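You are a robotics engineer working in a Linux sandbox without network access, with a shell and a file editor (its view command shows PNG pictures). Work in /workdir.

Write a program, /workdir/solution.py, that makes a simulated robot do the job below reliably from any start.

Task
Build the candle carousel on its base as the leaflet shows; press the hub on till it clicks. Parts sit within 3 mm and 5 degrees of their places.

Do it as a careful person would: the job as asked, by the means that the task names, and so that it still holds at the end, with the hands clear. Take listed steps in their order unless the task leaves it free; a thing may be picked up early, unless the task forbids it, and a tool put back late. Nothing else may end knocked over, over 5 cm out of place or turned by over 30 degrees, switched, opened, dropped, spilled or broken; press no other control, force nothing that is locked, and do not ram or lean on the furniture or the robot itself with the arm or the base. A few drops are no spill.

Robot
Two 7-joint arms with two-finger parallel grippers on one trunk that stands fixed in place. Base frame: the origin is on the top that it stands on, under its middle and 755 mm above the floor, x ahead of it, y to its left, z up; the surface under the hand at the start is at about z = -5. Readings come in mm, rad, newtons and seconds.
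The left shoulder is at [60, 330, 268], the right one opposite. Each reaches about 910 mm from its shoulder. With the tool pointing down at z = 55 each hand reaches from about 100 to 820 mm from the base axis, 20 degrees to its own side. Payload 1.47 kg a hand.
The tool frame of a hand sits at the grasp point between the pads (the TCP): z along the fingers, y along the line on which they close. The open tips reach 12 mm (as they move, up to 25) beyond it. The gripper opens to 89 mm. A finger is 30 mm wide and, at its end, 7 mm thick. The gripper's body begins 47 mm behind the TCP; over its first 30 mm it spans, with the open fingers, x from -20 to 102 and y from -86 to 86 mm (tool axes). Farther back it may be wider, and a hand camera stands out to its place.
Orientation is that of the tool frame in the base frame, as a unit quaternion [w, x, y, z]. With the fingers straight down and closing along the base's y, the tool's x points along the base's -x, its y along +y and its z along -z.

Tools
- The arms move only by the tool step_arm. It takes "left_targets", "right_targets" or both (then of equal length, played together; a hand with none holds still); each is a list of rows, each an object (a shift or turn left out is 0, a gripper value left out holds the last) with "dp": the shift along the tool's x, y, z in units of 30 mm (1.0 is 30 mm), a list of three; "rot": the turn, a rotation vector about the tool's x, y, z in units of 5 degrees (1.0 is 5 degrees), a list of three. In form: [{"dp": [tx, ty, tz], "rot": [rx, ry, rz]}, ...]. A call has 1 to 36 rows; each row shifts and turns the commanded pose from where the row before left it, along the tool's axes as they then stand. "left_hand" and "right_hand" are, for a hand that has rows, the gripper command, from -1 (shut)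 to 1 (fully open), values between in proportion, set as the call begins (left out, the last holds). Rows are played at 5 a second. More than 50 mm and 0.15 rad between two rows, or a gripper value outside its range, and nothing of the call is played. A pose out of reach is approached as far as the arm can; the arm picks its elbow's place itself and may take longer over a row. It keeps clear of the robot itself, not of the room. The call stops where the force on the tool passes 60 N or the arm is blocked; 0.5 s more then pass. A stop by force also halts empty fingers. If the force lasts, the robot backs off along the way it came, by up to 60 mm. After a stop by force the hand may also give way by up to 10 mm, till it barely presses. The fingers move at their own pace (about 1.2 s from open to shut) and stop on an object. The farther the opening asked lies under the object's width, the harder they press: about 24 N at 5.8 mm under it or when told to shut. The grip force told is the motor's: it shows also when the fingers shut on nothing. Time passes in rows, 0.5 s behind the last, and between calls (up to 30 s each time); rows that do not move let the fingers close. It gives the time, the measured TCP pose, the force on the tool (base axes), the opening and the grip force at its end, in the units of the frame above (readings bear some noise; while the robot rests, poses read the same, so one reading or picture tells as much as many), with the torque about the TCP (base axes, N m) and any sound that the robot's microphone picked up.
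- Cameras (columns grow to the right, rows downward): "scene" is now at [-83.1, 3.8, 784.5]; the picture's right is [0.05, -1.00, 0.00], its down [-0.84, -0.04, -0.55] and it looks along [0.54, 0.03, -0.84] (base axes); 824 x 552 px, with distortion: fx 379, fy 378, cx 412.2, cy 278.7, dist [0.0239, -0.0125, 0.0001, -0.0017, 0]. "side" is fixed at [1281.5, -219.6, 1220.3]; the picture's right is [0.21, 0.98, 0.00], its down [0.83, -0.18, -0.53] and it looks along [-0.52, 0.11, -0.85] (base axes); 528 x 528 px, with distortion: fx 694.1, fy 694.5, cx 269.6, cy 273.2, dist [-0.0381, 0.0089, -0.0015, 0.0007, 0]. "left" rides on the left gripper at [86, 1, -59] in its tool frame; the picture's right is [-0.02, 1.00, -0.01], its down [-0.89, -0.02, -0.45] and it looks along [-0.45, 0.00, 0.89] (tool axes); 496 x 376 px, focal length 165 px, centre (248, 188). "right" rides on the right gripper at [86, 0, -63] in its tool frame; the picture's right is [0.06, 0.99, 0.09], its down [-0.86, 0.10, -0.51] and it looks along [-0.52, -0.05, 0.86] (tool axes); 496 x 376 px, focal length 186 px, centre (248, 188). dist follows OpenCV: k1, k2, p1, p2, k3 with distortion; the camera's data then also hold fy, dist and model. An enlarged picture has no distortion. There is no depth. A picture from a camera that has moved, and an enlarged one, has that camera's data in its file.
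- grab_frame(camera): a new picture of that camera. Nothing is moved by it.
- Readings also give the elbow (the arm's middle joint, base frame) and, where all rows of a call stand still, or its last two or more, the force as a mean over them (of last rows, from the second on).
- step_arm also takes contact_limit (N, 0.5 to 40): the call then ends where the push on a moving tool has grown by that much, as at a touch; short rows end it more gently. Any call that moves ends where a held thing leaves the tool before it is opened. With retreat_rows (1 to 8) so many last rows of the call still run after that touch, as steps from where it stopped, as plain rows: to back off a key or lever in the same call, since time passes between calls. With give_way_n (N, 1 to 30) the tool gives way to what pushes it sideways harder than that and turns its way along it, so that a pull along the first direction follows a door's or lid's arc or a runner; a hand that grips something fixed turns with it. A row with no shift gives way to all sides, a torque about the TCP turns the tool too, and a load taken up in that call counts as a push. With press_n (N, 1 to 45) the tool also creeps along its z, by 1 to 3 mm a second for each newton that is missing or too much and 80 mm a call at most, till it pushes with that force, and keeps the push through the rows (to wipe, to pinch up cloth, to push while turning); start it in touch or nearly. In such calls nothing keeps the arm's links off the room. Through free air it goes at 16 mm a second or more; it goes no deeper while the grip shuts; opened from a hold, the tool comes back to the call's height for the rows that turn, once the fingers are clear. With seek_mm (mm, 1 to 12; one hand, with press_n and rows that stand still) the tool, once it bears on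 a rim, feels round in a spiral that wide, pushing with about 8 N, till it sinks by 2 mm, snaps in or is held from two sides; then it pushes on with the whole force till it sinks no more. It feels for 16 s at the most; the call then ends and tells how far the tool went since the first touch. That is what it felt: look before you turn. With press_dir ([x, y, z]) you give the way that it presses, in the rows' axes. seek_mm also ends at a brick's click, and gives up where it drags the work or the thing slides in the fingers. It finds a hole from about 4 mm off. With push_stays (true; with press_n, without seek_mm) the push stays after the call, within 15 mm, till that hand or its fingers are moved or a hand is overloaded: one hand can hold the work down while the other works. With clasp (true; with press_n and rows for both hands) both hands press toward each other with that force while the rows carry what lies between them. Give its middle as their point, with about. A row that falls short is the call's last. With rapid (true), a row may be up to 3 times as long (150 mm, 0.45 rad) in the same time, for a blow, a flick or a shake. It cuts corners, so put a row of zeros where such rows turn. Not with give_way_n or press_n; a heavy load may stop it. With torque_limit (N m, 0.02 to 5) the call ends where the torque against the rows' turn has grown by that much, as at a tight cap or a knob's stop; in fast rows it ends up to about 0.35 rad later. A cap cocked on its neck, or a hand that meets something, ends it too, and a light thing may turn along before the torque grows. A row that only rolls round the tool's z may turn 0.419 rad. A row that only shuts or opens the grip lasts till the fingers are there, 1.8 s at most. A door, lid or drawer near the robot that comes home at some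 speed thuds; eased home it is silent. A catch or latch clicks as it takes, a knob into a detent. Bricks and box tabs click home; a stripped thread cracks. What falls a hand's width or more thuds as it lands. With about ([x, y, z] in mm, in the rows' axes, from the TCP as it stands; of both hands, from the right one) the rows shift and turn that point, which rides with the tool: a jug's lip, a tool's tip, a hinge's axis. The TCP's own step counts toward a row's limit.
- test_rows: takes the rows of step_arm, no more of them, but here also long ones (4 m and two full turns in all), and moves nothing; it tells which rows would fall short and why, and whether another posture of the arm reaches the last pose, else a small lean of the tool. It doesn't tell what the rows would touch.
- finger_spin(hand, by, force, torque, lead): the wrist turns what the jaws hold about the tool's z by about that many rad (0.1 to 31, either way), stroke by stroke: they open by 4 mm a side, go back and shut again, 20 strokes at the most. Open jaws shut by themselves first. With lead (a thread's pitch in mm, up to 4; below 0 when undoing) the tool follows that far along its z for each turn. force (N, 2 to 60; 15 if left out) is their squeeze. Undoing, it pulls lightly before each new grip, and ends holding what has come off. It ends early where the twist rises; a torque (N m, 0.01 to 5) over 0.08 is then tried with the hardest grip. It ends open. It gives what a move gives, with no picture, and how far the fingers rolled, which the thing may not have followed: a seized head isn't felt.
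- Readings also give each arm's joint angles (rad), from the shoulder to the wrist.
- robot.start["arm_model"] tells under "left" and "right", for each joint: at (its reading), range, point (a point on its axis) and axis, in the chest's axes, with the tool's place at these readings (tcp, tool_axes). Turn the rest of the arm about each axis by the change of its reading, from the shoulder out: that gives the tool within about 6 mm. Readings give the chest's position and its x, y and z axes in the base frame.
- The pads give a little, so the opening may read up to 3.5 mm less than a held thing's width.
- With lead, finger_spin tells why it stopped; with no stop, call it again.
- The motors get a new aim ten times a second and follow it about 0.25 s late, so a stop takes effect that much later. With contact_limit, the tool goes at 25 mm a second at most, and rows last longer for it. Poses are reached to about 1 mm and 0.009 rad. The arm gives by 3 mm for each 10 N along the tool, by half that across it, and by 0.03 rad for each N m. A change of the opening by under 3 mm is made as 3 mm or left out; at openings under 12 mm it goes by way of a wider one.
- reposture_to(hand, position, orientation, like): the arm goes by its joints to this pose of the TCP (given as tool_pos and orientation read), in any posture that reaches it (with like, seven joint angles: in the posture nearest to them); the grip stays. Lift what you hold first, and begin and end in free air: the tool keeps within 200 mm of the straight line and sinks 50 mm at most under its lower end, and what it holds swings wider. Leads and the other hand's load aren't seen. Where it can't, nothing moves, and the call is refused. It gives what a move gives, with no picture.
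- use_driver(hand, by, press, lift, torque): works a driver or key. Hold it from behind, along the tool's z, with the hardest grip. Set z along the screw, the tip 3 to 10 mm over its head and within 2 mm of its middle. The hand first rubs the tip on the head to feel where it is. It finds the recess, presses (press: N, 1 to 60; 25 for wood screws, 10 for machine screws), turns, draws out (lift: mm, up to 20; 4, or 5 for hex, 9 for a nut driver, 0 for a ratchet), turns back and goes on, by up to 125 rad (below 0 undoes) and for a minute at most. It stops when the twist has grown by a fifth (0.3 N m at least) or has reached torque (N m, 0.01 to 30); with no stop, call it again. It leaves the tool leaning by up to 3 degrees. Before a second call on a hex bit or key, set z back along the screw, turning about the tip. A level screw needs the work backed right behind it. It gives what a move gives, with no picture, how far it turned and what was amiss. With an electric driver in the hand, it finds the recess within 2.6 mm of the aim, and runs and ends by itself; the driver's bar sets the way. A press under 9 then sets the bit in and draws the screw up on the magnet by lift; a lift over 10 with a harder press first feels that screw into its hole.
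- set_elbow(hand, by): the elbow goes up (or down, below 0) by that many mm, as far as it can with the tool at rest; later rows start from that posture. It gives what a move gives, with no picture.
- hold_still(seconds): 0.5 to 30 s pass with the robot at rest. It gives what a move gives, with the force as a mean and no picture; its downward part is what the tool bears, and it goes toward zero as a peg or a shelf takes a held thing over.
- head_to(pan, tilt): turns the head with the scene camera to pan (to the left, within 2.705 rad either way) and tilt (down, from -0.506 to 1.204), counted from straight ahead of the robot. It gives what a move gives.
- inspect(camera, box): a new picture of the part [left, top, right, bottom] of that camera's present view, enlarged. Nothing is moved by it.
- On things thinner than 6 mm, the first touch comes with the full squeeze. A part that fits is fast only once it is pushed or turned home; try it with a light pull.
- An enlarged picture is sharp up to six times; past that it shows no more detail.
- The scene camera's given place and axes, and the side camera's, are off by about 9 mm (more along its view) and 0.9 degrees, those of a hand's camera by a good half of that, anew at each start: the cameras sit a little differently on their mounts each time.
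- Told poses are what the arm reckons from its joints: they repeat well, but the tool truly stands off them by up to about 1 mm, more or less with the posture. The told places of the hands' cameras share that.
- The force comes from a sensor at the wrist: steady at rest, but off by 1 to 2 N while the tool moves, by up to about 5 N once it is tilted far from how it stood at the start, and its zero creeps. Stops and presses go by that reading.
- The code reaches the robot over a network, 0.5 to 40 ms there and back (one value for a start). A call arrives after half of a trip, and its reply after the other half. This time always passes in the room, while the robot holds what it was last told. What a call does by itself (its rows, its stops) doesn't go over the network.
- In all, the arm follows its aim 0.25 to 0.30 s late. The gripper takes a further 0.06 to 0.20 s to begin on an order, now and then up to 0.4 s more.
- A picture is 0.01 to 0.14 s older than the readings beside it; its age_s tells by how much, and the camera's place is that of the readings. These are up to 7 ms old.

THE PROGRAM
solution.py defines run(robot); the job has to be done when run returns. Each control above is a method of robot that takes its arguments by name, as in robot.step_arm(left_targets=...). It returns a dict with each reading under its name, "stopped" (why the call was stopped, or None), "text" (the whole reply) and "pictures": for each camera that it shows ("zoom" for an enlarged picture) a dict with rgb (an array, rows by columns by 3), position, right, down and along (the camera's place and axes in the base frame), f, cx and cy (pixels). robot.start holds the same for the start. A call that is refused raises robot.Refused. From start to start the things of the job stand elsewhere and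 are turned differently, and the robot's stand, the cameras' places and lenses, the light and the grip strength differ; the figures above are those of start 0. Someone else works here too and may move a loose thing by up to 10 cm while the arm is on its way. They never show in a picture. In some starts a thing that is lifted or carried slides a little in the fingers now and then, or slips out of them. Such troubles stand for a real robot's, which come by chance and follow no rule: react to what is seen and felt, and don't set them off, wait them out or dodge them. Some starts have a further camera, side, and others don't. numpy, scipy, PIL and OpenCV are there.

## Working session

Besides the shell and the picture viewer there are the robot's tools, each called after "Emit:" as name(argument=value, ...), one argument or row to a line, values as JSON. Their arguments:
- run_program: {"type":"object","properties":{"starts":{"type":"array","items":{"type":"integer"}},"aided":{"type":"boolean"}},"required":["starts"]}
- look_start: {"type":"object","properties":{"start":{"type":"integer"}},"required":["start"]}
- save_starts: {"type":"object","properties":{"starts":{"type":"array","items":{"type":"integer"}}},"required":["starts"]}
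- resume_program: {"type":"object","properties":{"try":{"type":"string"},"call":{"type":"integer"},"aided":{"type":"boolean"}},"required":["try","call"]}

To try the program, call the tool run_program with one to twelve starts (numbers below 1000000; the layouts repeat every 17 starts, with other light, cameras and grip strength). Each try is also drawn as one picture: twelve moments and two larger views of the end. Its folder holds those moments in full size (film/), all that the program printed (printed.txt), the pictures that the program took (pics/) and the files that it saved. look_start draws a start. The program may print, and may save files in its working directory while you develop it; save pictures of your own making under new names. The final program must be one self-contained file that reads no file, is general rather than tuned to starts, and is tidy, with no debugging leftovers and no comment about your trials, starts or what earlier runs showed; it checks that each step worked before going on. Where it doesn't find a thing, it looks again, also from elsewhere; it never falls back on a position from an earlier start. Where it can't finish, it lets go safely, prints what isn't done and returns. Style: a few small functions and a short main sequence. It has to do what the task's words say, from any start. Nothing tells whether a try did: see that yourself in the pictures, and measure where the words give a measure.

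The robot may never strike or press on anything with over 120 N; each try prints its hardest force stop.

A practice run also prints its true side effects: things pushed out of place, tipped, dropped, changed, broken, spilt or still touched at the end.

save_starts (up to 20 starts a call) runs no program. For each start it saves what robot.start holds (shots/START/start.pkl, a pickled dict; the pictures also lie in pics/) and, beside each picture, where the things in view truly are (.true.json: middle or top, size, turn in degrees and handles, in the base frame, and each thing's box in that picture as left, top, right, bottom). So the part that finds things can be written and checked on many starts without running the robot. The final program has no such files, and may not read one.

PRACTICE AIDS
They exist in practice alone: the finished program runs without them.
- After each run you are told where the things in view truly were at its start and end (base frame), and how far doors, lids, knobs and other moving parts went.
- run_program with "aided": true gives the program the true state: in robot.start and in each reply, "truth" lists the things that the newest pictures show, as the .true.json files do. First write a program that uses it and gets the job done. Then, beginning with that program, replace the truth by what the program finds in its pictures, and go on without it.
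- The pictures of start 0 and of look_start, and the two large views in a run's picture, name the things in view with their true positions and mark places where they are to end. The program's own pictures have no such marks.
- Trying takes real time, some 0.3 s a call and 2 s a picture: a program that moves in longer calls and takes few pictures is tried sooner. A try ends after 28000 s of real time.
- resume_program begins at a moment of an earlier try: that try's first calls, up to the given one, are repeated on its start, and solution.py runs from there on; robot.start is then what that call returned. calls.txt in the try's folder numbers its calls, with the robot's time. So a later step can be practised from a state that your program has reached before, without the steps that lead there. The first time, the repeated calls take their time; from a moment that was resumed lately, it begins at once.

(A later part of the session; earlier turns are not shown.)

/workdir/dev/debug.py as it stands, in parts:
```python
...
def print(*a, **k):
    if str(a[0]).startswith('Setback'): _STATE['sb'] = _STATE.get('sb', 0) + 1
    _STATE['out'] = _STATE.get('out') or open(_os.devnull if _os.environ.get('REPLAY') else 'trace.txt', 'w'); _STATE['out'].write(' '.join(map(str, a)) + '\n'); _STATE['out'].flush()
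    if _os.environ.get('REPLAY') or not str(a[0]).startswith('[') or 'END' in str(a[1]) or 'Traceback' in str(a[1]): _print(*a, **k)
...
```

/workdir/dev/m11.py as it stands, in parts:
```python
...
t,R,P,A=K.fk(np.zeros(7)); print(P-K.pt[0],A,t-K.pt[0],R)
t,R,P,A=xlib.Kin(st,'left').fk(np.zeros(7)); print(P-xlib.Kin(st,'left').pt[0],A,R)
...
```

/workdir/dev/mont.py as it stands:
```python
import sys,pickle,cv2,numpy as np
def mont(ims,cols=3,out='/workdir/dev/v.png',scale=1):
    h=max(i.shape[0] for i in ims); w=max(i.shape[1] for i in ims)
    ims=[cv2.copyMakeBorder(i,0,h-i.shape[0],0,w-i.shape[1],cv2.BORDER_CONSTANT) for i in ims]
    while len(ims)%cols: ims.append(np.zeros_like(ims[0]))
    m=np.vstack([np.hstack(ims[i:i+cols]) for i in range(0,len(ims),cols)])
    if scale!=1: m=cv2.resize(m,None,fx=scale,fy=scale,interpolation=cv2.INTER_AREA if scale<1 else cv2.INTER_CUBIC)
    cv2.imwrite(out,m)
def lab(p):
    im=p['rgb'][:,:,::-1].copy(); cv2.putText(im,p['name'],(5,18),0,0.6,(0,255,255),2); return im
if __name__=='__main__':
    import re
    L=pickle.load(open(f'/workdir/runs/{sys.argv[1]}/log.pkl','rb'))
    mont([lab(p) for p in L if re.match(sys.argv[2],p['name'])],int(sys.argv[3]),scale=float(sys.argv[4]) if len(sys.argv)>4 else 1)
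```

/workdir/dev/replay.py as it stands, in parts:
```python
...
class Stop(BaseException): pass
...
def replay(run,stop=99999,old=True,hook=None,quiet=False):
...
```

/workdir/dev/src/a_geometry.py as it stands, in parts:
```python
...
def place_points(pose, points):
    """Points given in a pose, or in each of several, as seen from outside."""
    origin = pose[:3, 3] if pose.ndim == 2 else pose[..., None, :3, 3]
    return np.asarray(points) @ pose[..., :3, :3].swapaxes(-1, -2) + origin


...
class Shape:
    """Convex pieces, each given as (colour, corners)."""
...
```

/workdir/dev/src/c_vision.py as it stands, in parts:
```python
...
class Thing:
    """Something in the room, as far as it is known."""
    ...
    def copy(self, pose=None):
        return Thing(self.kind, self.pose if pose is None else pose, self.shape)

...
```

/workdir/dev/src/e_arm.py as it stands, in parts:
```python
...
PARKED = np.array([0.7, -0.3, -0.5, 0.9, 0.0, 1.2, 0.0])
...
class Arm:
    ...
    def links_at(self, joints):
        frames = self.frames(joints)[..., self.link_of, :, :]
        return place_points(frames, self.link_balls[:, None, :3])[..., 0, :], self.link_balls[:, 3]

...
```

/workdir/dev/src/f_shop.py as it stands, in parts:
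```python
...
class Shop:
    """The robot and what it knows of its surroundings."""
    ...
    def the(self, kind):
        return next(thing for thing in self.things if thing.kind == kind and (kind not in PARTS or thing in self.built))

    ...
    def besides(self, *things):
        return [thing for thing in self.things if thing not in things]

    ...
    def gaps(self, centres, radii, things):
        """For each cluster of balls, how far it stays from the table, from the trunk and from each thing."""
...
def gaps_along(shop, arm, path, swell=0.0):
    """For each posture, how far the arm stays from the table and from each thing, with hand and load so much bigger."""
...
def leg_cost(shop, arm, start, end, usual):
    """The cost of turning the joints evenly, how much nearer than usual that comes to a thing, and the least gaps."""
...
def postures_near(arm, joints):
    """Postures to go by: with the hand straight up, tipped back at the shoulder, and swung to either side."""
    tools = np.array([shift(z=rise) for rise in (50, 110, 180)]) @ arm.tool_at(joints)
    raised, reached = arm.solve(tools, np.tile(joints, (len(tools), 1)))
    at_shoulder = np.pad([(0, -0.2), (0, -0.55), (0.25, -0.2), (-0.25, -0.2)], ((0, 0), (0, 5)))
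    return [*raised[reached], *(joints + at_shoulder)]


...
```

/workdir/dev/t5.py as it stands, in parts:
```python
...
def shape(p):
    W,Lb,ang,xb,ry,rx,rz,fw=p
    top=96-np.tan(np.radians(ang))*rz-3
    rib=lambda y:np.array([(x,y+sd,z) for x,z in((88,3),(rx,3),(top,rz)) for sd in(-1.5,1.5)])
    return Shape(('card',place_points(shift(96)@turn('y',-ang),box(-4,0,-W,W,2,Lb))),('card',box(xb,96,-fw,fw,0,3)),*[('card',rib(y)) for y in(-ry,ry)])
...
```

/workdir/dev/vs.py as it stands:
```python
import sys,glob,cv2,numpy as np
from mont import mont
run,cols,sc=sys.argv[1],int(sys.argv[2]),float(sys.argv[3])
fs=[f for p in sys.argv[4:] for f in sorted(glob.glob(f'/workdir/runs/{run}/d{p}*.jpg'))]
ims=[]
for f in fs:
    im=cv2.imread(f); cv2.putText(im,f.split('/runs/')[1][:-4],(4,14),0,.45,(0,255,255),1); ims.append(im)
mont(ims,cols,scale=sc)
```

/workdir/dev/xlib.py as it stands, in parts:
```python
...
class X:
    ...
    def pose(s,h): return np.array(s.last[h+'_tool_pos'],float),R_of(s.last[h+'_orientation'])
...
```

```bash
cd /workdir/runs && for s in 204 207 211; do echo == $s; ls 033_start$s; tail -20 033_start$s/printed.txt; tail -3 033_start$s/calls.txt; done; free -m
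```

```text
== 204
calls.txt
film
film.png
log00.pk
pics
printed.txt
solution.py
13 10.0 s inspect
14 10.0 s inspect
15 10.1 s inspect
== 207
calls.txt
film
film.png
log00.pk
pics
printed.txt
solution.py
10 9.8 s inspect
11 9.9 s inspect
12 9.9 s inspect
== 211
calls.txt
film
film.png
log00.pk
pics
printed.txt
solution.py
8 9.9 s inspect
9 10.0 s inspect
10 10.0 s inspect
               total        used        free      shared  buff/cache   available
Mem:            3984         433        2762          13        1028        3551
Swap:              0           0           0
```

```bash
cd /workdir/dev && cat tt.sh; ./tt.sh 033_start220 60 200 | cut -c1-220 | head -60; echo; ./tt.sh 033_start212 440 700 | cut -c1-220 | head -70
```

```text
#!/bin/bash
# tt.sh RUN from to [grep -v pattern]: trace lines between call numbers
awk -v a=$2 -v b=$3 '/^\[/{n=substr($1,2)+0} n>=a&&n<=b' /workdir/runs/$1/trace.txt | grep -v "${4:-zzzz}" | sed -e 's/  */ /g; s/\[ /[/g; s/ \]/]/g; s/spin.roll.pitch/srp/; s/contact moved/mv/; s/\([0-9]\)\. /\1 /g; s/\([0-9]\)\.\]/\1]/g' | cut -c1-190
[67] calibrated left [2.49 -0.43 4.52] [-0.03 0.03 -0.35] base [569 -33.3 35.3] ypr[92.8 0 0] s0.89
[70] head [-1.99 8.26 -8.58] [1.1 0.63 0.21] tiles 4 stock hub0.88 beam0.88 post0.85 vane0.85 post0.84 vane0.84 turn0.84 vane0.83 vane0.81 vane0.80 teal0.78 vane0.78 teal0.75 fir0.63
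[77] study turntable [439.3 320.6 73.3] ypr[31 -0.9 -0.4] s0.84 -> turntable [442.7 321.5 75.4] ypr[39 0.2 -0.2] s0.84 2.3s
[77] plan 3.7 left at[0 0 81] srp[-60 0 -0] early0.0 lean0 0.2s
[85] held turntable [443.1 321.4 75.4] ypr[39.1 0.1 0] s0.84 gap 18.1 off [0.7 0.7 -0.2] q [0.03 -0.08 -0.01 2.52 -0 0.7 -1.38]
[89] in hand s0.77 [0.73] mv [0.17 0.03 -0.61] rot [0.8 0.3 0.1] lean 0 q [0.03 -0.2 -0.01 2.45 -0 0.9 -1.38]
[98] in hand s0.73 [0.62, 0.77] mv [-0.47 -0.11 1.05] rot [-0.4 0.2 -2.4] lean 1 q [0.61 0.59 0.01 1.41 0.01 1.16 0.14]
[101] down 4 free [0.06 -0.46 -0.46] F [0.2 0.4 2.9]
[104] in hand s0.78 [0.69, 0.79] mv [0.05 0.17 -0.41] rot [0.1 -0.4 -0.1] lean 0 q [0.61 0.62 0.02 1.44 -0.01 1.09 0.11]
[110] confirm turntable True [0.87, 0.83]
[132] anyhow snowman [453.5 262.4 20.5] ypr[2.6 83.9 180] s0.64
[132] study snowman [449.4 261.3 19.4] ypr[3.3 83.6 180] s0.66 -> snowman [453.5 262.4 20.5] ypr[2.6 83.9 180] s0.64 10.3s
[132] plan 13.4 right at[0 0 47] srp[-0 0 70] early0.0 lean26 0.1s
[144] held snowman [452.5 261.9 19.7] ypr[2.8 83.6 179.9] s0.64 gap 20.5 off [-1.1 -0.7 -0.6] q [0.77 0.95 0.5 1.35 -1.07 0.93 -1.47]
[148] in hand s0.38 [0.42] mv [0.05 0.18 -0.18] rot [-0.1 1.5 -1.3] lean 26 q [0.75 0.85 0.55 1.35 -1 1 -1.54]
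Setback: there is no clear way for the right arm.
Setback: there is no clear way for the right arm.
Setback: there is no clear way for the right arm.
Setback: there is no clear way for the right arm.
Setback: there is no clear way for the right arm.
Setback: there is no clear way for the right arm.
Setback: there is no clear way for the right arm.
Setback: there is no clear way for the right arm.
Setback: there is no clear way for the right arm.
Setback: there is no clear way for the right arm.
Setback: there is no clear way for the right arm.
Setback: there is no clear way for the right arm.
Stopped: too many setbacks. Not built in: snowman, fir, tealight, tealight, post, post, beam, hub, vane, vane, vane, vane, vane, vane.
Setback: there is no clear way for the right arm.
Setback: there is no clear way for the right arm.
[156] END setbacks 14 real 1003s cpu 145s sim 330.1

[440] in hand s0.79 [0.77] mv [0.02 0.05 -0.17] rot [-0.3 0.5 -0] lean 12 q [0.48 0.53 -0.03 1.67 -0.2 1.03 2.07]
[447] in hand s0.73 [0.67, 0.83] mv [-0.42 -0.06 1.14] rot [0.4 -0.3 -0.2] lean 11 q [0.93 0.6 0.02 1.25 -0.02 1.09 0.03]
[450] down 4 free [0.16 -0.28 0.16] F [-1 0.7 3.3]
[453] in hand s0.71 [0.64, 0.78] mv [-0.26 0.14 -0.09] rot [0.1 0.1 -0.1] lean 12 q [0.92 0.61 0.03 1.32 -0.02 1 0.03]
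[454] ! step_arm heard: snap
[460] confirm hub True [0.81, 0.89]
[475] study vane [554.9 -421.3 12.8] ypr[81.7 7.8 -34.7] s0.61 -> vane [551.4 -424.8 4.5] ypr[80.3 2.8 -29.6] s0.81 2.0s
[475] plan none {'right': 26, 'left': 0}
[475] detour 10.6 right [21 0 6] lean31 2.3s
Setback: there is no clear way for the right arm.
[486] study vane [551.4 -424.8 4.5] ypr[80.3 2.8 -29.6] s0.81 -> vane [551.4 -424.8 4.5] ypr[80.3 2.8 -29.2] s0.81 1.9s
[486] plan none {'right': 28, 'left': 0}
[486] detour 11.0 right [21 0 6] lean31 1.7s
Setback: there is no clear way for the right arm.
Stopped: no loose vane is to be seen. Not built in: vane, vane, vane, vane, vane, vane.
[610] END setbacks 2 real 1884s cpu 244s sim 1148.5
```

```bash
cd /workdir/dev && cat replay.py; cat debug.py | head -52
```

```text
"""replay.py RUN [stop_call]: runs the current code against the recorded replies; leaves shop in G['SHOP']"""
import sys,os,glob,pickle,cv2,numpy as np
os.environ['REPLAY']='1'
class Stop(BaseException): pass
def records(run):
    if os.path.exists(f'/workdir/runs/{run}/log.pkl'): return pickle.load(open(f'/workdir/runs/{run}/log.pkl','rb'))
    L=[]
    for p in sorted(glob.glob(f'/workdir/runs/{run}/log*.pk')):
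        with open(p,'rb') as f:
            while f.peek(1): L.append(pickle.load(f))
    return L[0],L[1:]
def decode(rep):
    return dict(rep,pictures={c:dict(p,rgb=cv2.imdecode(p['rgb'],1)) for c,p in rep['pictures'].items()})
class Fake:
    class Refused(Exception): pass
    def __init__(s,run,stop): s.start,s.log=records(run); s.i=0; s.n=0; s.stop=stop
    def __getattr__(s,n):
        def call(**k):
            if s.i>=len(s.log) or s.n>=s.stop: raise Stop('end')
            name,kw,rep=s.log[s.i]
            if name!=n: raise Stop(f'diverged at {s.n}: {n} vs recorded {name}')
            s.i+=1
            if isinstance(rep,tuple): raise s.Refused(*rep)
            s.n+=1; return decode(rep)
        return call
def replay(run,stop=99999,old=True,hook=None,quiet=False):
    os.makedirs('/workdir/runs/replay',exist_ok=True); os.chdir('/workdir/runs/replay')
    os.system('rm -f *.jpg')
    G={}
    if old: src=open(f'/workdir/runs/{run}/solution.py').read()
    else: src=''.join(open(f).read() for f in sorted(glob.glob('/workdir/dev/src/*.py')))+open('/workdir/dev/debug.py').read()
    if quiet: os.environ['NOPIC']='1'; G['print']=lambda *a,**k:None
    exec(compile(src,'solution','exec'),G)
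    S=G['Shop']
    def Shop(r): G['SHOP']=S(r); return G['SHOP']
    G['Shop']=Shop
    if hook: hook(G)
    try: G['_run'](G['_Spy'](Fake(run,stop)))
    except Stop as e: print('STOP',e)
    return G
if __name__=='__main__': replay(sys.argv[1],int(sys.argv[2]) if len(sys.argv)>2 else 99999,len(sys.argv)<4)


# ======== DEV ONLY ========
import pickle as _pk, time as _tm, traceback as _tb, sys as _sys, os as _os
np.set_printoptions(precision=2, suppress=True, linewidth=200)
_LOG, _T0, _N, _STATE = [], _tm.time(), [0], {}
def _say(*a): print(f'[{_N[0]}]', *a, flush=True)
def _keep(x):
    if not _os.environ.get('REPLAY'):
        with open(f'log{_N[0] // 100:02d}.pk', 'ab') as f: _pk.dump(x, f)
class _Spy:
    def __init__(s, r): s._r = r; s.start = r.start; s.Refused = r.Refused
    def __getattr__(s, n):
        def call(**k):
            try: rep = getattr(s._r, n)(**k)
            except s.Refused as e:
                _keep((n, k, e.args)); _say('REFUSED', n, str(e)[:200]); raise
            _N[0] += 1
            small = dict(rep); small['pictures'] = {c: dict(p, rgb=cv2.imencode('.png', p['rgb'])[1]) for c, p in (rep.get('pictures') or {}).items()}
            _keep((n, k, small))
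            if 't' in rep: _STATE['last'] = rep
            extra = [l for l in rep.get('text', '').split('\n') if l.startswith(('heard', 'stopped')) and 'as much as was asked' not in l]
            if extra: _say('   !', n, ' | '.join(extra)[:260])
            return rep
        return call
def _draw(view, things, others):
    im = view.rgb[:, :, ::-1].copy()
    for t in things:
        if (t.middle - view.eye) @ view.pose[:3, 2] < 5: continue
        m = Match(t, view, 0.8, others)
        if not len(m.points): continue
        for u, v in zip(view.project(m.points), m.pull(np.zeros(len(m.points)))[1]):
            x, y = u.round().astype(int); im[y:y + 1, x:x + 1] = (255, 255, 0) if v > .4 else (255, 0, 255)
    return cv2.resize(im, (int(im.shape[1] * 376 / im.shape[0]), 376), interpolation=cv2.INTER_AREA)
def _pic(name, views, things, others):
    if _os.environ.get('NOPIC'): return
    cv2.imwrite(f'd{_N[0]:04d}_{name}.jpg', np.hstack([_draw(v, things, others) for v in views]), [1, 93])
def _desc(t):
    e = Rotation.from_matrix(t.pose[:3, :3]).as_euler('ZYX', degrees=True)
    return f'{t.kind} {t.middle.round(1)} ypr{e.round(1)} s{t.score:.2f}'
def _tw(p): return f'{p[:3,3].round(2)} {np.degrees(rotation_vector(p)).round(2)}'
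def _after(name):
    def deco(g):
        f = globals()[name]
        def w(*a, **k):
            t = _tm.process_time(); r = f(*a, **k); _STATE['dt'] = _tm.process_time() - t; g(r, *a, **k); return r
        globals()[name] = w
    return deco
@_after('calibrate')
def _(r, shop, arm, *a): _say('calibrated', arm.side, _tw(arm.camera.mount), _desc(shop.the('base')))
@_after('take_stock')
def _(r, shop, views):
```

View /workdir/runs/033_start220/film.png

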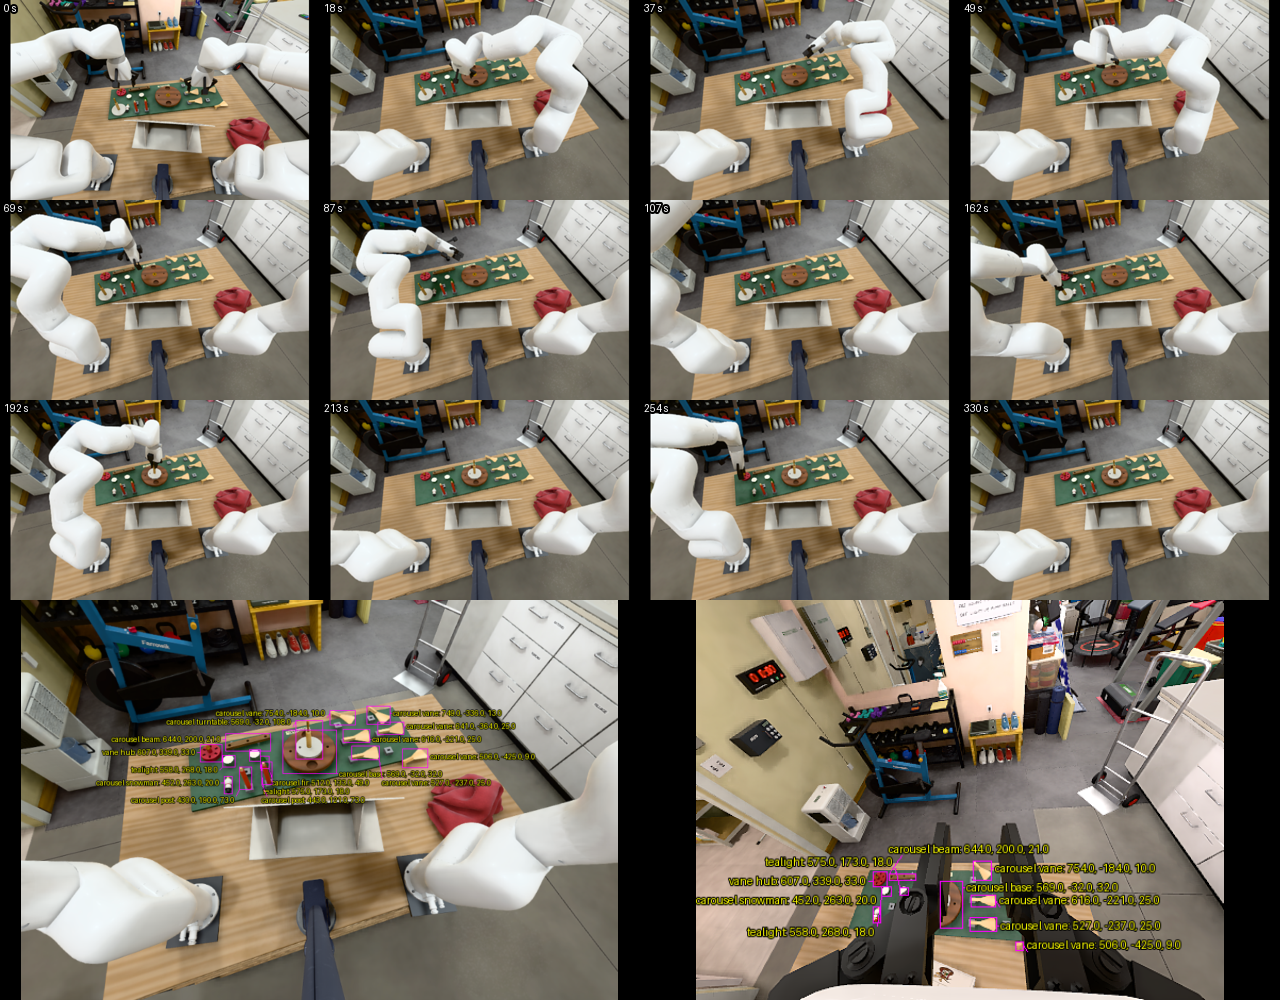

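```bash
cd /workdir/dev && cat > t30.py <<'EOF'
"""t30.py RUN: replays to the first refused travel and pickles the state"""
import sys,pickle,resource
from replay import *
run=sys.argv[1]
def hook(G):
    tr=G['travel']
    def travel(shop,arm,joints,target=None):
        try: return tr(shop,arm,joints,target)
        except G['Setback'] as e:
            if 'clear way' not in str(e): raise
            things=[(t.kind,t.pose,t.shape.pieces if t.kind=='mat' else None) for t in shop.things]
            pickle.dump(dict(things=things,floor=shop.floor,side=arm.side,q=arm.joints,pose=arm.pose,gap=arm.gap,load=shop.things.index(arm.load) if arm.load else None,hold=arm.hold,goal=joints,target=target,start=shop.robot.start),open(f'/workdir/dev/way_{run}.pk','wb'))
            raise Stop('saved')
    G['travel']=travel
    for name in 'find_mat find_large take_stock calibrate_hands find_bumps study ways_to_take plan_direct plan_detour plan_with_turn carry_over spot_parts look'.split():
        def mk(f,name):
            def w(*a,**k):
                b=resource.getrusage(0).ru_maxrss; r=f(*a,**k); c=resource.getrusage(0).ru_maxrss
                if c>b+5000: print('   peak',name,b//1024,'->',c//1024)
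                return r
            return w
        G[name]=mk(G[name],name)
replay(run,hook=hook,quiet=True)
EOF
(python t30.py 033_start220 > o1.txt 2>&1 &  python t30.py 033_start212 > o2.txt 2>&1; wait); tail -20 o1.txt o2.txt
```

```text
tail: option used in invalid context -- 2
```

```bash
cd /workdir/dev && cat o1.txt o2.txt
```

```text
   peak find_large 136 -> 222
   peak find_large 222 -> 231
   peak spot_parts 231 -> 572
   peak take_stock 231 -> 576
   peak spot_parts 576 -> 631
   peak take_stock 576 -> 631
STOP saved
   peak find_large 173 -> 293
   peak find_large 293 -> 310
   peak spot_parts 310 -> 658
   peak take_stock 310 -> 658
STOP saved
```

```bash
cd /workdir/dev && cat > t31.py <<'EOF'
import sys,pickle,glob,numpy as np
np.set_printoptions(precision=2,suppress=True,linewidth=220)
G=globals()
exec(''.join(open(f).read() for f in sorted(glob.glob('/workdir/dev/src/*.py'))),G)
def load(run):
    D=pickle.load(open(f'/workdir/dev/way_{run}.pk','rb'))
    class R: start=D['start']; Refused=KeyError
    shop=Shop(R); shop.floor=D['floor']; shop.wary=0
    shop.things=[Thing(k,p,Shape(*s) if s else None) for k,p,s in D['things']]
    arm=next(a for a in shop.arms if a.side==D['side'])
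    for a in shop.arms: a.joints=PARKED.copy()
    arm.joints,arm.pose,arm.gap,arm.hold=D['q'],D['pose'],D['gap'],D['hold']
    arm.load=shop.things[D['load']] if D['load'] is not None else None
    return shop,arm,D
if __name__=='__main__':
  for run in sys.argv[1:]:
    shop,arm,D=load(run)
    names=['table','trunk']+[t.kind for t in shop.besides(arm.load)]
    print(run,'from',arm.joints,arm.pose[:3,3],'to',D['goal'],D['target'][:3,3], 'easel',shop.the('easel').middle)
    joints=D['goal']
    g=gaps_along(shop, arm, np.array([arm.joints, joints])); usual=g.min(0)
    print([(n,g[:,i]) for i,n in enumerate(names) if usual[i]<30])
    stops=[arm.joints,joints]+postures_near(arm,arm.joints)+postures_near(arm,joints)
    for i,s in enumerate(stops):
        gg=gaps_along(shop,arm,s[None])[0]
        a=leg_cost(shop,arm,stops[0],s,usual)[2]; b=leg_cost(shop,arm,s,stops[1],usual)[2]
        print(i,s,names[gg.argmin()],gg.min().round(1),'| from0',names[a.argmin()],a.min().round(1),'| to1',names[b.argmin()],b.min().round(1))
EOF
python t31.py 033_start220 033_start212
```

```text
033_start220 from [ 0.75  0.85  0.55  1.35 -1.    1.   -1.54] [427.92 261.04  96.56] to [-0.61  0.64  0.    1.76  1.07  1.51 -2.43] [ 574.87 -429.8   125.88] easel [263.72 -27.4  124.98]
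[('post', array([ 6.28, 40.  ]))]
0 [ 0.75  0.85  0.55  1.35 -1.    1.   -1.54] post 6.3 | from0 post 6.3 | to1 turntable -36.8
1 [-0.61  0.64  0.    1.76  1.07  1.51 -2.43] easel 39.0 | from0 turntable -36.8 | to1 easel 39.0
2 [ 0.76  0.78  0.55  1.33 -0.93  1.07 -1.61] trunk 40.0 | from0 post 6.7 | to1 turntable -37.0
3 [ 0.78  0.72  0.55  1.26 -0.85  1.16 -1.69] trunk 40.0 | from0 post 8.0 | to1 turntable -29.5
4 [ 0.82  0.69  0.55  1.1  -0.8   1.31 -1.79] trunk 40.0 | from0 post 8.4 | to1 turntable -11.4
5 [ 0.75  0.66  0.55  1.35 -1.    1.   -1.54] trunk 40.0 | from0 post 8.2 | to1 turntable -18.1
6 [ 0.75  0.3   0.55  1.35 -1.    1.   -1.54] trunk 40.0 | from0 post 9.0 | to1 turntable 26.2
7 [ 1.    0.66  0.55  1.35 -1.    1.   -1.54] trunk 40.0 | from0 post 13.4 | to1 turntable -29.3
8 [ 0.5   0.66  0.55  1.35 -1.    1.   -1.54] trunk 40.0 | from0 post 0.9 | to1 vane -2.2
9 [-0.61  0.54  0.    1.77  1.06  1.56 -2.36] easel 38.6 | from0 turntable -36.3 | to1 easel 38.6
10 [-0.62  0.45  0.    1.75  1.06  1.62 -2.26] easel 38.1 | from0 turntable -31.0 | to1 easel 38.2
11 [-0.63  0.36  0.    1.68  1.06  1.7  -2.13] easel 37.5 | from0 turntable -26.3 | to1 easel 37.6
12 [-0.61  0.44  0.    1.76  1.07  1.51 -2.43] easel 39.0 | from0 turntable -27.2 | to1 easel 39.0
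13 [-0.61  0.09  0.    1.76  1.07  1.51 -2.43] easel 39.0 | from0 turntable -10.9 | to1 easel 39.0
14 [-0.36  0.44  0.    1.76  1.07  1.51 -2.43] trunk 40.0 | from0 turntable -28.0 | to1 easel 39.0
15 [-0.86  0.44  0.    1.76  1.07  1.51 -2.43] easel 32.6 | from0 turntable -28.5 | to1 easel 32.5
033_start212 from [ 0.91 -0.03 -0.87  2.42  0.32  0.79  1.35] [ 461.2 -270.8  115.8] to [-0.89 -0.41  0.6   2.65  0.92  1.17  2.31] [ 385.01 -297.64  154.33] easel [164.68 -22.92 131.51]
[]
0 [ 0.91 -0.03 -0.87  2.42  0.32  0.79  1.35] easel 37.5 | from0 easel 37.5 | to1 easel -2.5
1 [-0.89 -0.41  0.6   2.65  0.92  1.17  2.31] trunk 40.0 | from0 easel -2.5 | to1 trunk 40.0
2 [ 0.92 -0.18 -0.87  2.37  0.14  0.91  1.51] easel 38.1 | from0 easel 37.5 | to1 easel -2.5
3 [ 0.96 -0.31 -0.87  2.27  0.01  1.08  1.64] trunk 40.0 | from0 easel 37.7 | to1 easel -2.6
4 [ 1.02 -0.4  -0.87  2.11 -0.05  1.28  1.74] trunk 40.0 | from0 easel 37.8 | to1 easel -2.6
5 [ 0.91 -0.23 -0.87  2.42  0.32  0.79  1.35] easel 37.5 | from0 easel 37.5 | to1 easel -2.6
6 [ 0.91 -0.58 -0.87  2.42  0.32  0.79  1.35] easel 37.5 | from0 easel 37.5 | to1 easel -2.6
7 [ 1.16 -0.23 -0.87  2.42  0.32  0.79  1.35] trunk 40.0 | from0 easel 38.4 | to1 easel -2.5
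8 [ 0.66 -0.23 -0.87  2.42  0.32  0.79  1.35] easel 19.3 | from0 easel 19.3 | to1 easel -2.6
9 [-0.96 -0.54  0.6   2.58  0.9   1.36  2.37] trunk 40.0 | from0 easel -2.5 | to1 trunk 40.0
10 [-1.07 -0.64  0.6   2.46  0.88  1.58  2.42] trunk 40.0 | from0 easel -2.5 | to1 trunk 40.0
11 [-1.21 -0.7   0.6   2.28  0.88  1.81  2.46] trunk 40.0 | from0 easel -2.6 | to1 trunk 40.0
12 [-0.89 -0.61  0.6   2.65  0.92  1.17  2.31] trunk 40.0 | from0 easel -2.6 | to1 trunk 40.0
13 [-0.89 -0.96  0.6   2.65  0.92  1.17  2.31] trunk -9.5 | from0 trunk -9.5 | to1 trunk -6.9
14 [-0.64 -0.61  0.6   2.65  0.92  1.17  2.31] easel 31.5 | from0 easel -2.6 | to1 easel 32.4
15 [-1.14 -0.61  0.6   2.65  0.92  1.17  2.31] trunk 40.0 | from0 easel -2.6 | to1 trunk 40.0
```

```bash
cd /workdir/dev && cat > t32.py <<'EOF'
from t31 import *
shop,arm,D=load('033_start212')
e=shop.the('easel'); c=place_points(e.pose,e.shape.pieces[0][1]); print(c[c[:,2]>200]-arm.shoulder, norm((c[c[:,2]>200]-arm.shoulder)[:,:2],axis=1))
for q1 in np.arange(0.6,-1.3,-0.15):
    print(round(q1,2),[shop.gaps(*arm.links_at(np.array([[q1,q2,0,1.6,0,1.2,0]])),[e])[0,2].round(1).item() for q2 in (-0.6,-0.3,0,0.3,0.6)])
EOF
python t32.py; cat m11.py | head -30; ls ../shots | tr '\n' ' '; python - <<'EOF'
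import json,glob
for s in (8,25,42):
    for f in glob.glob(f'/workdir/shots/{s}/pics/*scene.true.json'):
        d=json.load(open(f)); d=d if isinstance(d,list) else d.get('things',d)
        print(s,[t for t in d if 'leaf' in str(t) or 'base' in str(t.get('name'))])
EOF
ls -d ../runs/*_start{8,25,42}; grep -h "held vane" ../runs/030_start42/trace.txt ../runs/*_start25/trace.txt | cut -c1-200
```

```text
[[-33.23 135.51  -8.79]
 [140.68 524.39  -8.79]
 [-30.07 134.09  -6.79]
 [143.85 522.98  -6.79]] [139.52 542.93 137.42 542.4 ]
0.6 [15.3, 15.3, 15.3, 15.3, 15.3]
0.45 [5.9, 5.9, 5.9, 5.9, 5.9]
0.3 [-2.5, -2.5, -2.5, -2.5, -2.5]
0.15 [-1.3, -1.3, -1.3, -1.3, -1.2]
-0.0 [1.5, 1.5, 1.5, 1.5, 1.5]
-0.15 [5.5, 5.5, 5.5, 5.5, 5.5]
-0.3 [12.4, 12.4, 12.5, 12.5, 12.5]
-0.45 [22.6, 22.6, 22.6, 22.6, 22.6]
-0.6 [30.4, 32.6, 32.6, 32.6, 32.7]
-0.75 [39.3, 40.0, 40.0, 40.0, 40.0]
-0.9 [40.0, 40.0, 40.0, 40.0, 40.0]
-1.05 [40.0, 40.0, 40.0, 40.0, 40.0]
-1.2 [40.0, 40.0, 40.0, 40.0, 40.0]
from meas import *
import xlib,tr
G=load('015_start0'); kl=np.load('kleft0b.npy'); st=tr.start(0); K=xlib.Kin(st,'right')
def links(q):
    """frames of links, such that coordinates are those of the zero posture relative to the shoulder"""
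    def chain(q):
        Rs=Rot.from_rotvec(K.ax*(q-K.at)[:,None]).as_matrix(); T=np.eye(4); out=[]
        for i in range(7):
            S=np.eye(4); S[:3,:3]=Rs[i]; S[:3,3]=K.pt[i]-Rs[i]@K.pt[i]; T=T@S; out.append(T)
        return out
    O=np.eye(4); O[:3,3]=K.pt[0]
    return [a@np.linalg.inv(b)@O for a,b in zip(chain(np.array(q)),chain(np.zeros(7)))]
t,R,P,A=K.fk(np.zeros(7)); print(P-K.pt[0],A,t-K.pt[0],R)
t,R,P,A=xlib.Kin(st,'left').fk(np.zeros(7)); print(P-xlib.Kin(st,'left').pt[0],A,R)
# link, from, to, r
CAP=[(0,(0,0,-110),(0,0,0),48),(0,(0,0,0),(0,-25,0),48),(1,(0,0,0),(0,78,0),48),(1,(0,78,0),(0,65,115),46),(1,(0,65,115),(0,0,150),46),(2,(0,0,150),(0,0,215),44),
(2,(0,0,215),(52,-25,293),44),(3,(52,-25,293),(52,65,293),44),(3,(52,65,293),(-20,55,385),44),(3,(-20,55,385),(-25,0,430),42),(4,(-25,0,430),(-25,0,520),40),(4,(-25,0,520),(-25,-55,590),34),(4,(-25,-55,590),(-25,-55,635),38),
(5,(-25,-50,635),(-25,30,635),40),(5,(-25,0,635),(-101,0,625),40),(5,(-101,0,625),(-101,0,700),40)]
def show(p,k,q):
    im=p['rgb'][:,:,::-1].copy(); L=links(q); C,Rc=cam(p,k)
    for l,a,b,r in CAP:
        for s in (0,.5,1):
            c=L[l][:3,:3]@(np.array(a)*(1-s)+np.array(b)*s)+L[l][:3,3]; d=c-C; D=np.linalg.norm(d); d/=D
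            u=np.cross(d,[0,0,1]); u/=np.linalg.norm(u); v=np.cross(d,u); an=np.arange(32)*np.pi/16
            uv=proj(p,k,c+r*(np.cos(an)[:,None]*u+np.sin(an)[:,None]*v)); cv2.polylines(im,[uv.round().astype(np.int32)],True,[(255,0,0),(0,0,255),(0,160,0)][l%3],1)
    return im
ims=[show(G[n],kl,G[n]['oq']) for n in('arm0','arm1','sh0','sh1')]+[show(G['side'],np.zeros(6),G['side']['oq']),show(G['scene'],np.zeros(6),G['scene']['oq'])[:,300:]]
print(G['arm0']['oq'])
ims+=[show(dict(tr.start(i)['pictures']['scene']),np.zeros(6),tr.start(i)['right_joint angles'])[:,300:] for i in (0,)]+[show(dict(tr.start(i)['pictures']['side']),np.zeros(6),tr.start(i)['right_joint angles']) for i in (0,3)]
mont([cv2.resize(i,None,fx=1,fy=1) for i in ims],3)
0 1 10 100 1000 101 102 103 104 105 106 107 108 109 11 110 111 112 113 114 115 116 118 119 12 123456 13 14 15 16 17 18 19 2 20 21 22 23 3 32 34 4 49 5 5000 6 7 77777 8 9 999999 8 [{'name': 'carousel base', 'centre': [463.0, -225.0, 27.0], 'size': [200.0, 200.0, 48.0], 'yaw': 64.0, 'tilt': 0, 'foot_top_z': [3.0, 51.0], 'box': [349, 239, 417, 295]}]
../runs/014_start8
../runs/022_start8
../runs/023_start25
../runs/030_start42
[543] held vane [ 309.1 -408.    20.1] ypr[-105.1    3.2    1. ] s0.92 gap 12.0 off [ 0.1  0.4 -0.3] q [-0.58 -0.12 -0.01  2.84  0.82  0.8  -2.61]
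[598] held vane [ 358.6 -571.3   20. ] ypr[-105.     3.     0.9] s0.85 gap 12.0 off [-0.2 -0.5  0.6] q [-0.98  0.15  0.23  2.46  0.38  0.72 -2.37]
[660] held vane [ 445.8 -594.4   20. ] ypr[-105.1    3.1    1. ] s0.94 gap 12.0 off [-0.1  0.5  0.6] q [-0.7   0.34  0.04  2.17  0.41  0.78 -2.29]
[699] held vane [ 396.4 -430.9   20.5] ypr[-105.1    3.4    1. ] s0.90 gap 12.0 off [ 0.2 -0.3 -0.3] q [-1.03  0.03  0.68  2.64  0.57  0.58 -2.16]
[746] held vane [ 550.1 -422.6    4.4] ypr[ 77.3   2.5 -30.2] s0.75 gap 14.1 off [-0.4 -0.7  0.5] q [-0.58  0.89  0.52  1.41 -0.38  1.49  1.81]
[788] held vane [ 271.6 -547.8   20. ] ypr[-105.     3.     1.1] s0.93 gap 12.0 off [ 0.6  0.4 -0.2] q [-0.85 -0.06 -0.03  2.71  0.41  0.71 -2.53]
[835] held vane [529.2  94.3  12.1] ypr[-82.2  10.1 -31.4] s0.86 gap 12.0 off [ 1.  -0.  -0.1] q [ 0.27  0.76 -0.    1.51  0.32  1.34  1.96]
[405] held vane [ 397.1 -431.4   19.8] ypr[-104.9    3.1    1.5] s0.87 gap 12.0 off [-0.2  0.1 -0.1] q [-0.34  0.02 -0.    2.65  0.62  0.56 -2.21]
[445] held vane [ 310.2 -408.4   19.7] ypr[-104.8    3.2    1.6] s0.86 gap 12.3 off [-0.  -0.1 -0.2] q [-0.57 -0.12 -0.02  2.84  0.82  0.79 -2.6 ]
[483] held vane [ 359.9 -571.6   19.6] ypr[-104.8    3.     1.4] s0.88 gap 12.0 off [-0.4 -0.2 -0.2] q [-0.82  0.14  0.07  2.46  0.42  0.72 -2.41]
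[520] held vane [ 446.9 -594.7   19.8] ypr[-104.8    3.     1.7] s0.77 gap 12.0 off [0.5 0.1 0.1] q [-0.69  0.34  0.02  2.17  0.41  0.77 -2.3 ]
[556] held vane [ 551.2 -421.1    4.5] ypr[ 79.8   2.7 -30.2] s0.69 gap 13.1 off [ 0.9 -0.5  0.7] q [-0.21  0.82  0.01  1.41 -0.06  1.43  1.58]
[585] held vane [ 273.  -548.    19.3] ypr[-104.7    3.2    1.4] s0.83 gap 12.0 off [-0.6 -1.   0.3] q [-0.9  -0.06  0.01  2.71  0.43  0.71 -2.56]
[687] held vane [637.  118.5  11.6] ypr[-120.1    9.1  -29.6] s0.76 gap 12.0 off [-0.2 -0.   0.9] q [0.52 1.15 0.02 0.92 0.63 0.97 2.31]
```

```bash
cd /workdir/dev && ls ../runs/033_start220/*.jpg | xargs -n1 basename | tr '\n' ' '; python vs.py 033_start220 2 0.8 '0132_*' '0148_*'
```

```text
d0010_stock.jpg d0070_stock.jpg d0077_study_turntable.jpg d0089_hover_turntable.jpg d0098_hover_turntable.jpg d0104_hover_turntable.jpg d0110_confirm_turntable.jpg d0132_study_snowman.jpg d0148_hover_snowman.jpg 
```

View /workdir/dev/v.png

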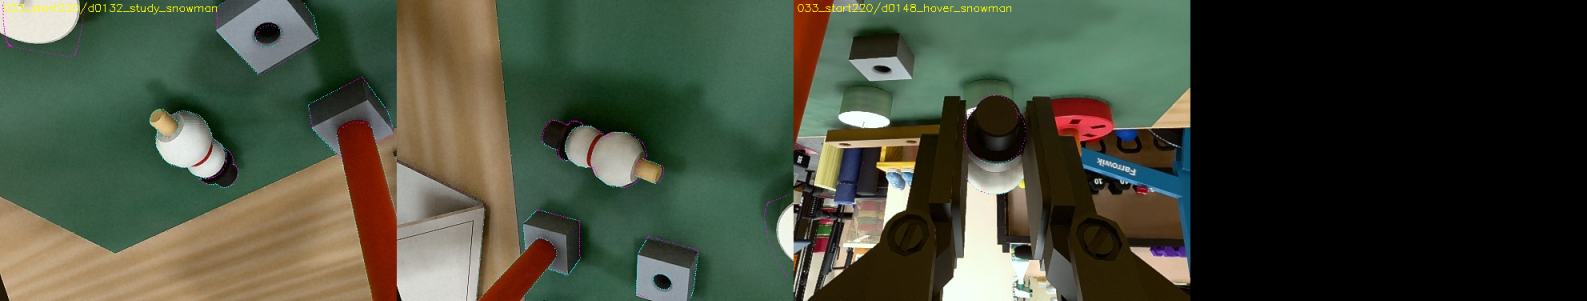

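```bash
cd /workdir/runs && grep -H -B1 -A2 "in hand s0.[0-4]" 03[0-3]_*/trace.txt | sed -e 's/  */ /g' | cut -c1-170 | grep -v "^--" | awk '/in hand s0.[0-4]/{print} /held/{print substr($0,1,70)}' | head -60
```

```text
030_start18/trace.txt:[151] in hand s0.41 [0.37, 0.44] contact moved [-0.04 0.14 0.67] rot [-0.2 0.7 0.1] lean 16 q [0.72 0.64 0.01 1.57 0.31 0.8 1.96]
030_start21/trace.txt-[129] held snowman [525.4 96.2 22.5] ypr[-168.2 
030_start21/trace.txt:[133] in hand s0.42 [0.46] contact moved [-0.23 0.58 0.08] rot [0.9 1. 0.8] lean 26 q [0.34 0.69 0. 1.42 0.22 1.44 0.45]
030_start22/trace.txt:[152] in hand s0.40 [0.34, 0.39] contact moved [-0.5 -0.14 -0.21] rot [-0.3 0.3 0.6] lean 15 q [ 0.63 0.5 0.02 1.72 -0.24 1.09 -0.78]
030_start22/trace.txt:[545] in hand s0.49 [0.55, 0.35] contact moved [-1.62 0.63 0.87] rot [-1.5 0.1 0. ] lean 1 q [ 0.4 0.27 0.04 1.77 0.01 1.09 -2.16]
030_start24/trace.txt:[158] in hand s0.40 [0.32, 0.37] contact moved [0.36 0.17 0. ] rot [-0.1 -1.3 0. ] lean 1 q [ 0.78 0.87 0.03 1.13 -0.04 1.16 -0.82]
030_start24/trace.txt-[221] held fir [509.2 293.8 43.9] ypr[-95.1 0.4 
030_start24/trace.txt:[225] in hand s0.46 [0.5] contact moved [ 1.92 0.48 -2.85] rot [ 1.8 -1.4 1.6] lean 14 q [ 0.06 0.26 -0.01 1.99 0.06 1.13 0.2 ]
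030_start42/trace.txt:[138] in hand s0.44 [0.58, 0.21] contact moved [ 0.33 0.2 -0.33] rot [-0.1 -0.9 -0. ] lean 15 q [ 0.83 0.72 -0.01 1.36 0.31 0.99 1.75]
030_start42/trace.txt:[144] in hand s0.37 [0.42, 0.31] contact moved [ 0.27 -0.1 -0.32] rot [0. 0.3 0.1] lean 14 q [ 0.83 0.77 -0.01 1.34 0.3 0.97 1.73]
030_start42/trace.txt:[858] in hand s0.35 [0.37, 0.22] contact moved [0.02 0.07 0.3 ] rot [-0.9 -0.1 -0. ] lean 14 q [ 0.96 0.82 0.01 0.97 -0.24 1.24 -2.06]
030_start44/trace.txt:[157] in hand s0.45 [0.56, 0.41] contact moved [-0.36 0.35 0.13] rot [-0. -3.2 -1. ] lean 83 q [ 0.23 1. 0.06 1.4 1.25 1.62 -2.44]
030_start47/trace.txt:[133] in hand s0.48 [0.4, 0.62] contact moved [ 1.24 0.39 -0.43] rot [-0.8 0.6 0.8] lean 1 q [-0.13 0.18 -0.01 2.12 0.01 0.85 1.54]
030_start47/trace.txt:[139] in hand s0.44 [0.35, 0.57] contact moved [ 0.24 -0.15 0.31] rot [ 0.7 0.8 -0. ] lean 1 q [-0.14 0.23 -0. 2.15 0.02 0.77 1.48]
030_start47/trace.txt:[240] in hand s0.40 [0.2, 0.83] contact moved [ 0.5 0.08 -1.19] rot [-0. -0.2 -0.2] lean 55 q [0.76 1.17 0.04 0.94 1.17 0.76 1.44]
032_start100/trace.txt:[156] in hand s0.49 [0.54, 0.47] contact moved [ 1.2 -0.04 -1.37] rot [ 0.9 -0.7 -0.1] lean 1 q [ 0.65 0.61 0.02 1.47 -0.01 1.08 0.06]
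032_start100/trace.txt:[162] in hand s0.46 [0.46, 0.45] contact moved [-0.19 -0.2 1. ] rot [ 0.4 3. -0.2] lean 1 q [0.64 0.62 0.03 1.52 0. 0.99 0.04]
032_start100/trace.txt:[624] in hand s0.47 [0.39, 0.49] contact moved [-0.18 0.03 0.04] rot [-0.1 0.1 0.2] lean 0 q [ 0.49 0.33 0. 1.68 0. 1.14 -1.98]
032_start101/trace.txt-[144] held snowman [445.9 242.1 20.5] ypr[ -6.2
032_start101/trace.txt:[148] in hand s0.41 [0.43] contact moved [-0.03 0.04 -0.66] rot [-0.1 1.2 -0.9] lean 26 q [ 0.75 0.84 0.56 1.37 -0.99 1.09 -1.4 ]
032_start101/trace.txt:[339] in hand s0.46 [0.59, 0.07] contact moved [-0.14 0.32 -0.44] rot [ 0.1 -0.8 0.1] lean 14 q [ 0.51 0.49 -0. 1.78 0.3 0.76 -1.26]
032_start101/trace.txt:[345] in hand s0.29 [0.32, 0.09] contact moved [-0.07 0.1 -0.22] rot [-0.1 -0.3 -0.2] lean 15 q [ 0.49 0.53 0.02 1.79 0.34 0.71 -1.3 ]
032_start102/trace.txt:[167] in hand s0.43 [0.41, 0.45] contact moved [-0.49 -0.02 1.11] rot [ 0.5 -4. -0.3] lean 16 q [ 0.83 0.83 0.05 1.16 -0.13 1.42 -0.38]
032_start103/trace.txt:[200] in hand s0.49 [0.43, 0.67] contact moved [ 0.65 -0.13 -1.1 ] rot [ 0.6 0.2 -0.3] lean 1 q [ 0.15 0.09 0.12 2.23 -0.02 0.8 2.05]
032_start103/trace.txt:[206] in hand s0.42 [0.34, 0.4] contact moved [ 0.4 -0.12 0.19] rot [-0.1 -0.8 0. ] lean 0 q [ 0.28 0.15 -0.01 2.24 0. 0.75 2.06]
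032_start103/trace.txt-[277] held fir [538.2 -87.2 54.2] ypr[-146.2 83
032_start103/trace.txt:[281] in hand s0.49 [0.52] contact moved [ 1.89 0.41 -1.03] rot [0.7 0.3 0.5] lean 32 q [0.53 0.89 0.02 1.04 0.48 1.48 1.01]
032_start104/trace.txt-[129] held snowman [670.7 32.7 39.7] ypr[-69.9 
032_start104/trace.txt:[133] in hand s0.49 [0.5] contact moved [-0.53 -0.02 -0.32] rot [-0.2 0. -0.1] lean 15 q [ 0.52 0.67 -0.01 1.43 -0.24 0.88 1. ]
032_start104/trace.txt:[148] in hand s0.31 [0.02, 0.36] contact moved [-0.02 0. -0.04] rot [-0. -1.2 -0. ] lean 16 q [ 0.88 0.42 -0.02 1.91 -0.35 0.7 1.35]
032_start111/trace.txt:[194] in hand s0.34 [0.28, 0.32] contact moved [0.37 0.3 0.03] rot [-0.4 2.7 0.7] lean 16 q [ 0.95 0.46 0.03 1.81 -0.34 0.97 -1.14]
033_start205/trace.txt:[166] in hand s0.46 [0.42, 0.4] contact moved [ 0.38 -0.06 0.01] rot [ 0.1 -0.5 -0.1] lean 1 q [ 0.27 0.15 0.01 2.24 -0.01 0.74 2.07]
033_start205/trace.txt:[210] in hand s0.36 [0.41, 0.07] contact moved [-0.75 0.08 0.1 ] rot [0.2 0.4 0.1] lean 16 q [ 0.5 0.36 -0.02 1.9 -0.23 1.06 2.38]
033_start205/trace.txt:[216] in hand s0.14 [0.11, 0.09] contact moved [ 0.13 -0.05 -0.21] rot [-0.2 -0.7 -0.2] lean 15 q [ 0.49 0.4 -0.02 1.92 -0.23 1. 2.39]
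033_start206/trace.txt-[164] held fir [704.4 -75.2 46.5] ypr[-2.3 -0.3
033_start206/trace.txt:[168] in hand s0.46 [0.52] contact moved [ 0.77 -0.29 -1.04] rot [-1.3 -0.1 -0.4] lean 15 q [ 0.45 0.72 -0.02 1.37 -0.22 0.87 0.86]
033_start208/trace.txt-[603] held vane [ 706. -205.4 13.3] ypr[ 97.1 2
033_start208/trace.txt:[607] in hand s0.33 [0.36] contact moved [-3.52 0.36 3.36] rot [-29.5 1.4 0.9] lean 3 q [ 0.19 0.77 -0.03 1.29 -0.04 1.09 1.64]
033_start208/trace.txt:[796] in hand s0.45 [0.41, 0.42] contact moved [ 0.22 -0.06 0.52] rot [-1.1 -0.6 -0.3] lean 1 q [ 0.68 0.65 0.01 1.19 -0. 1.31 -1.91]
033_start209/trace.txt:[142] in hand s0.45 [0.42, 0.51] contact moved [ 0.23 0.15 -0.01] rot [-0.1 0.6 0.2] lean 15 q [ 0.66 0.51 -0.01 1.72 -0.23 1.09 -0.74]
033_start209/trace.txt:[536] in hand s0.46 [0.49, 0.39] contact moved [-0.16 0.03 0.32] rot [-0.2 -0.1 0.2] lean 1 q [ 0.44 0.28 -0.01 1.75 0.02 1.12 -2.14]
033_start210/trace.txt:[201] in hand s0.45 [0.48, 0.55] contact moved [ 1.36 -0.25 -3.07] rot [ 0. 1.2 -0.4] lean 15 q [ 0.68 0.61 -0.04 1.52 0.33 0.93 1.75]
033_start210/trace.txt:[207] in hand s0.41 [0.39, 0.41] contact moved [ 0.48 0.09 -0.4 ] rot [ 0.5 -0.6 -0.6] lean 16 q [0.65 0.64 0.01 1.57 0.34 0.83 1.75]
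033_start210/trace.txt-[552] held vane [ 531.2 -313.2 26.1] ypr[-94.7 
033_start210/trace.txt:[556] in hand s0.49 [0.46] contact moved [-0.02 0.03 -0.18] rot [0.2 0.7 0.2] lean 34 q [-0.21 0.22 0.06 2.19 0.77 0.92 -2.19]
033_start210/trace.txt:[615] in hand s0.42 [0.37, 0.37] contact moved [-0.16 0.13 -0.2 ] rot [-0.5 -0.1 0.1] lean 1 q [ 0.26 0.22 0.06 1.84 -0.01 1.08 -2.08]
033_start212/trace.txt:[132] in hand s0.48 [0.47, 0.56] contact moved [ 0.86 0.05 -0.83] rot [ 0.3 -0.4 -0.1] lean 16 q [ 0.83 0.71 -0.02 1.39 0.33 0.97 1.78]
033_start212/trace.txt:[138] in hand s0.38 [0.36, 0.44] contact moved [ 1.62 -0.38 -0.56] rot [-1.7 -4.3 -0.3] lean 15 q [ 0.84 0.74 -0.02 1.41 0.33 0.91 1.78]
033_start216/trace.txt:[166] in hand s0.39 [0.06, 0.48] contact moved [ 0.05 -0.15 -0.04] rot [0.1 0.3 0.2] lean 14 q [ 0.83 0.19 -0.01 2.29 -0.06 0.41 0.12]
033_start218/trace.txt:[181] in hand s0.42 [0.05, 0.45] contact moved [-0.28 0.11 0.31] rot [-0.1 -1. -0.1] lean 15 q [ 0.69 0.41 -0.01 1.95 0.26 0.57 -0.72]
033_start220/trace.txt-[144] held snowman [452.5 261.9 19.7] ypr[ 2.8 
033_start220/trace.txt:[148] in hand s0.38 [0.42] contact moved [ 0.05 0.18 -0.18] rot [-0.1 1.5 -1.3] lean 26 q [ 0.75 0.85 0.55 1.35 -1. 1. -1.54]
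```

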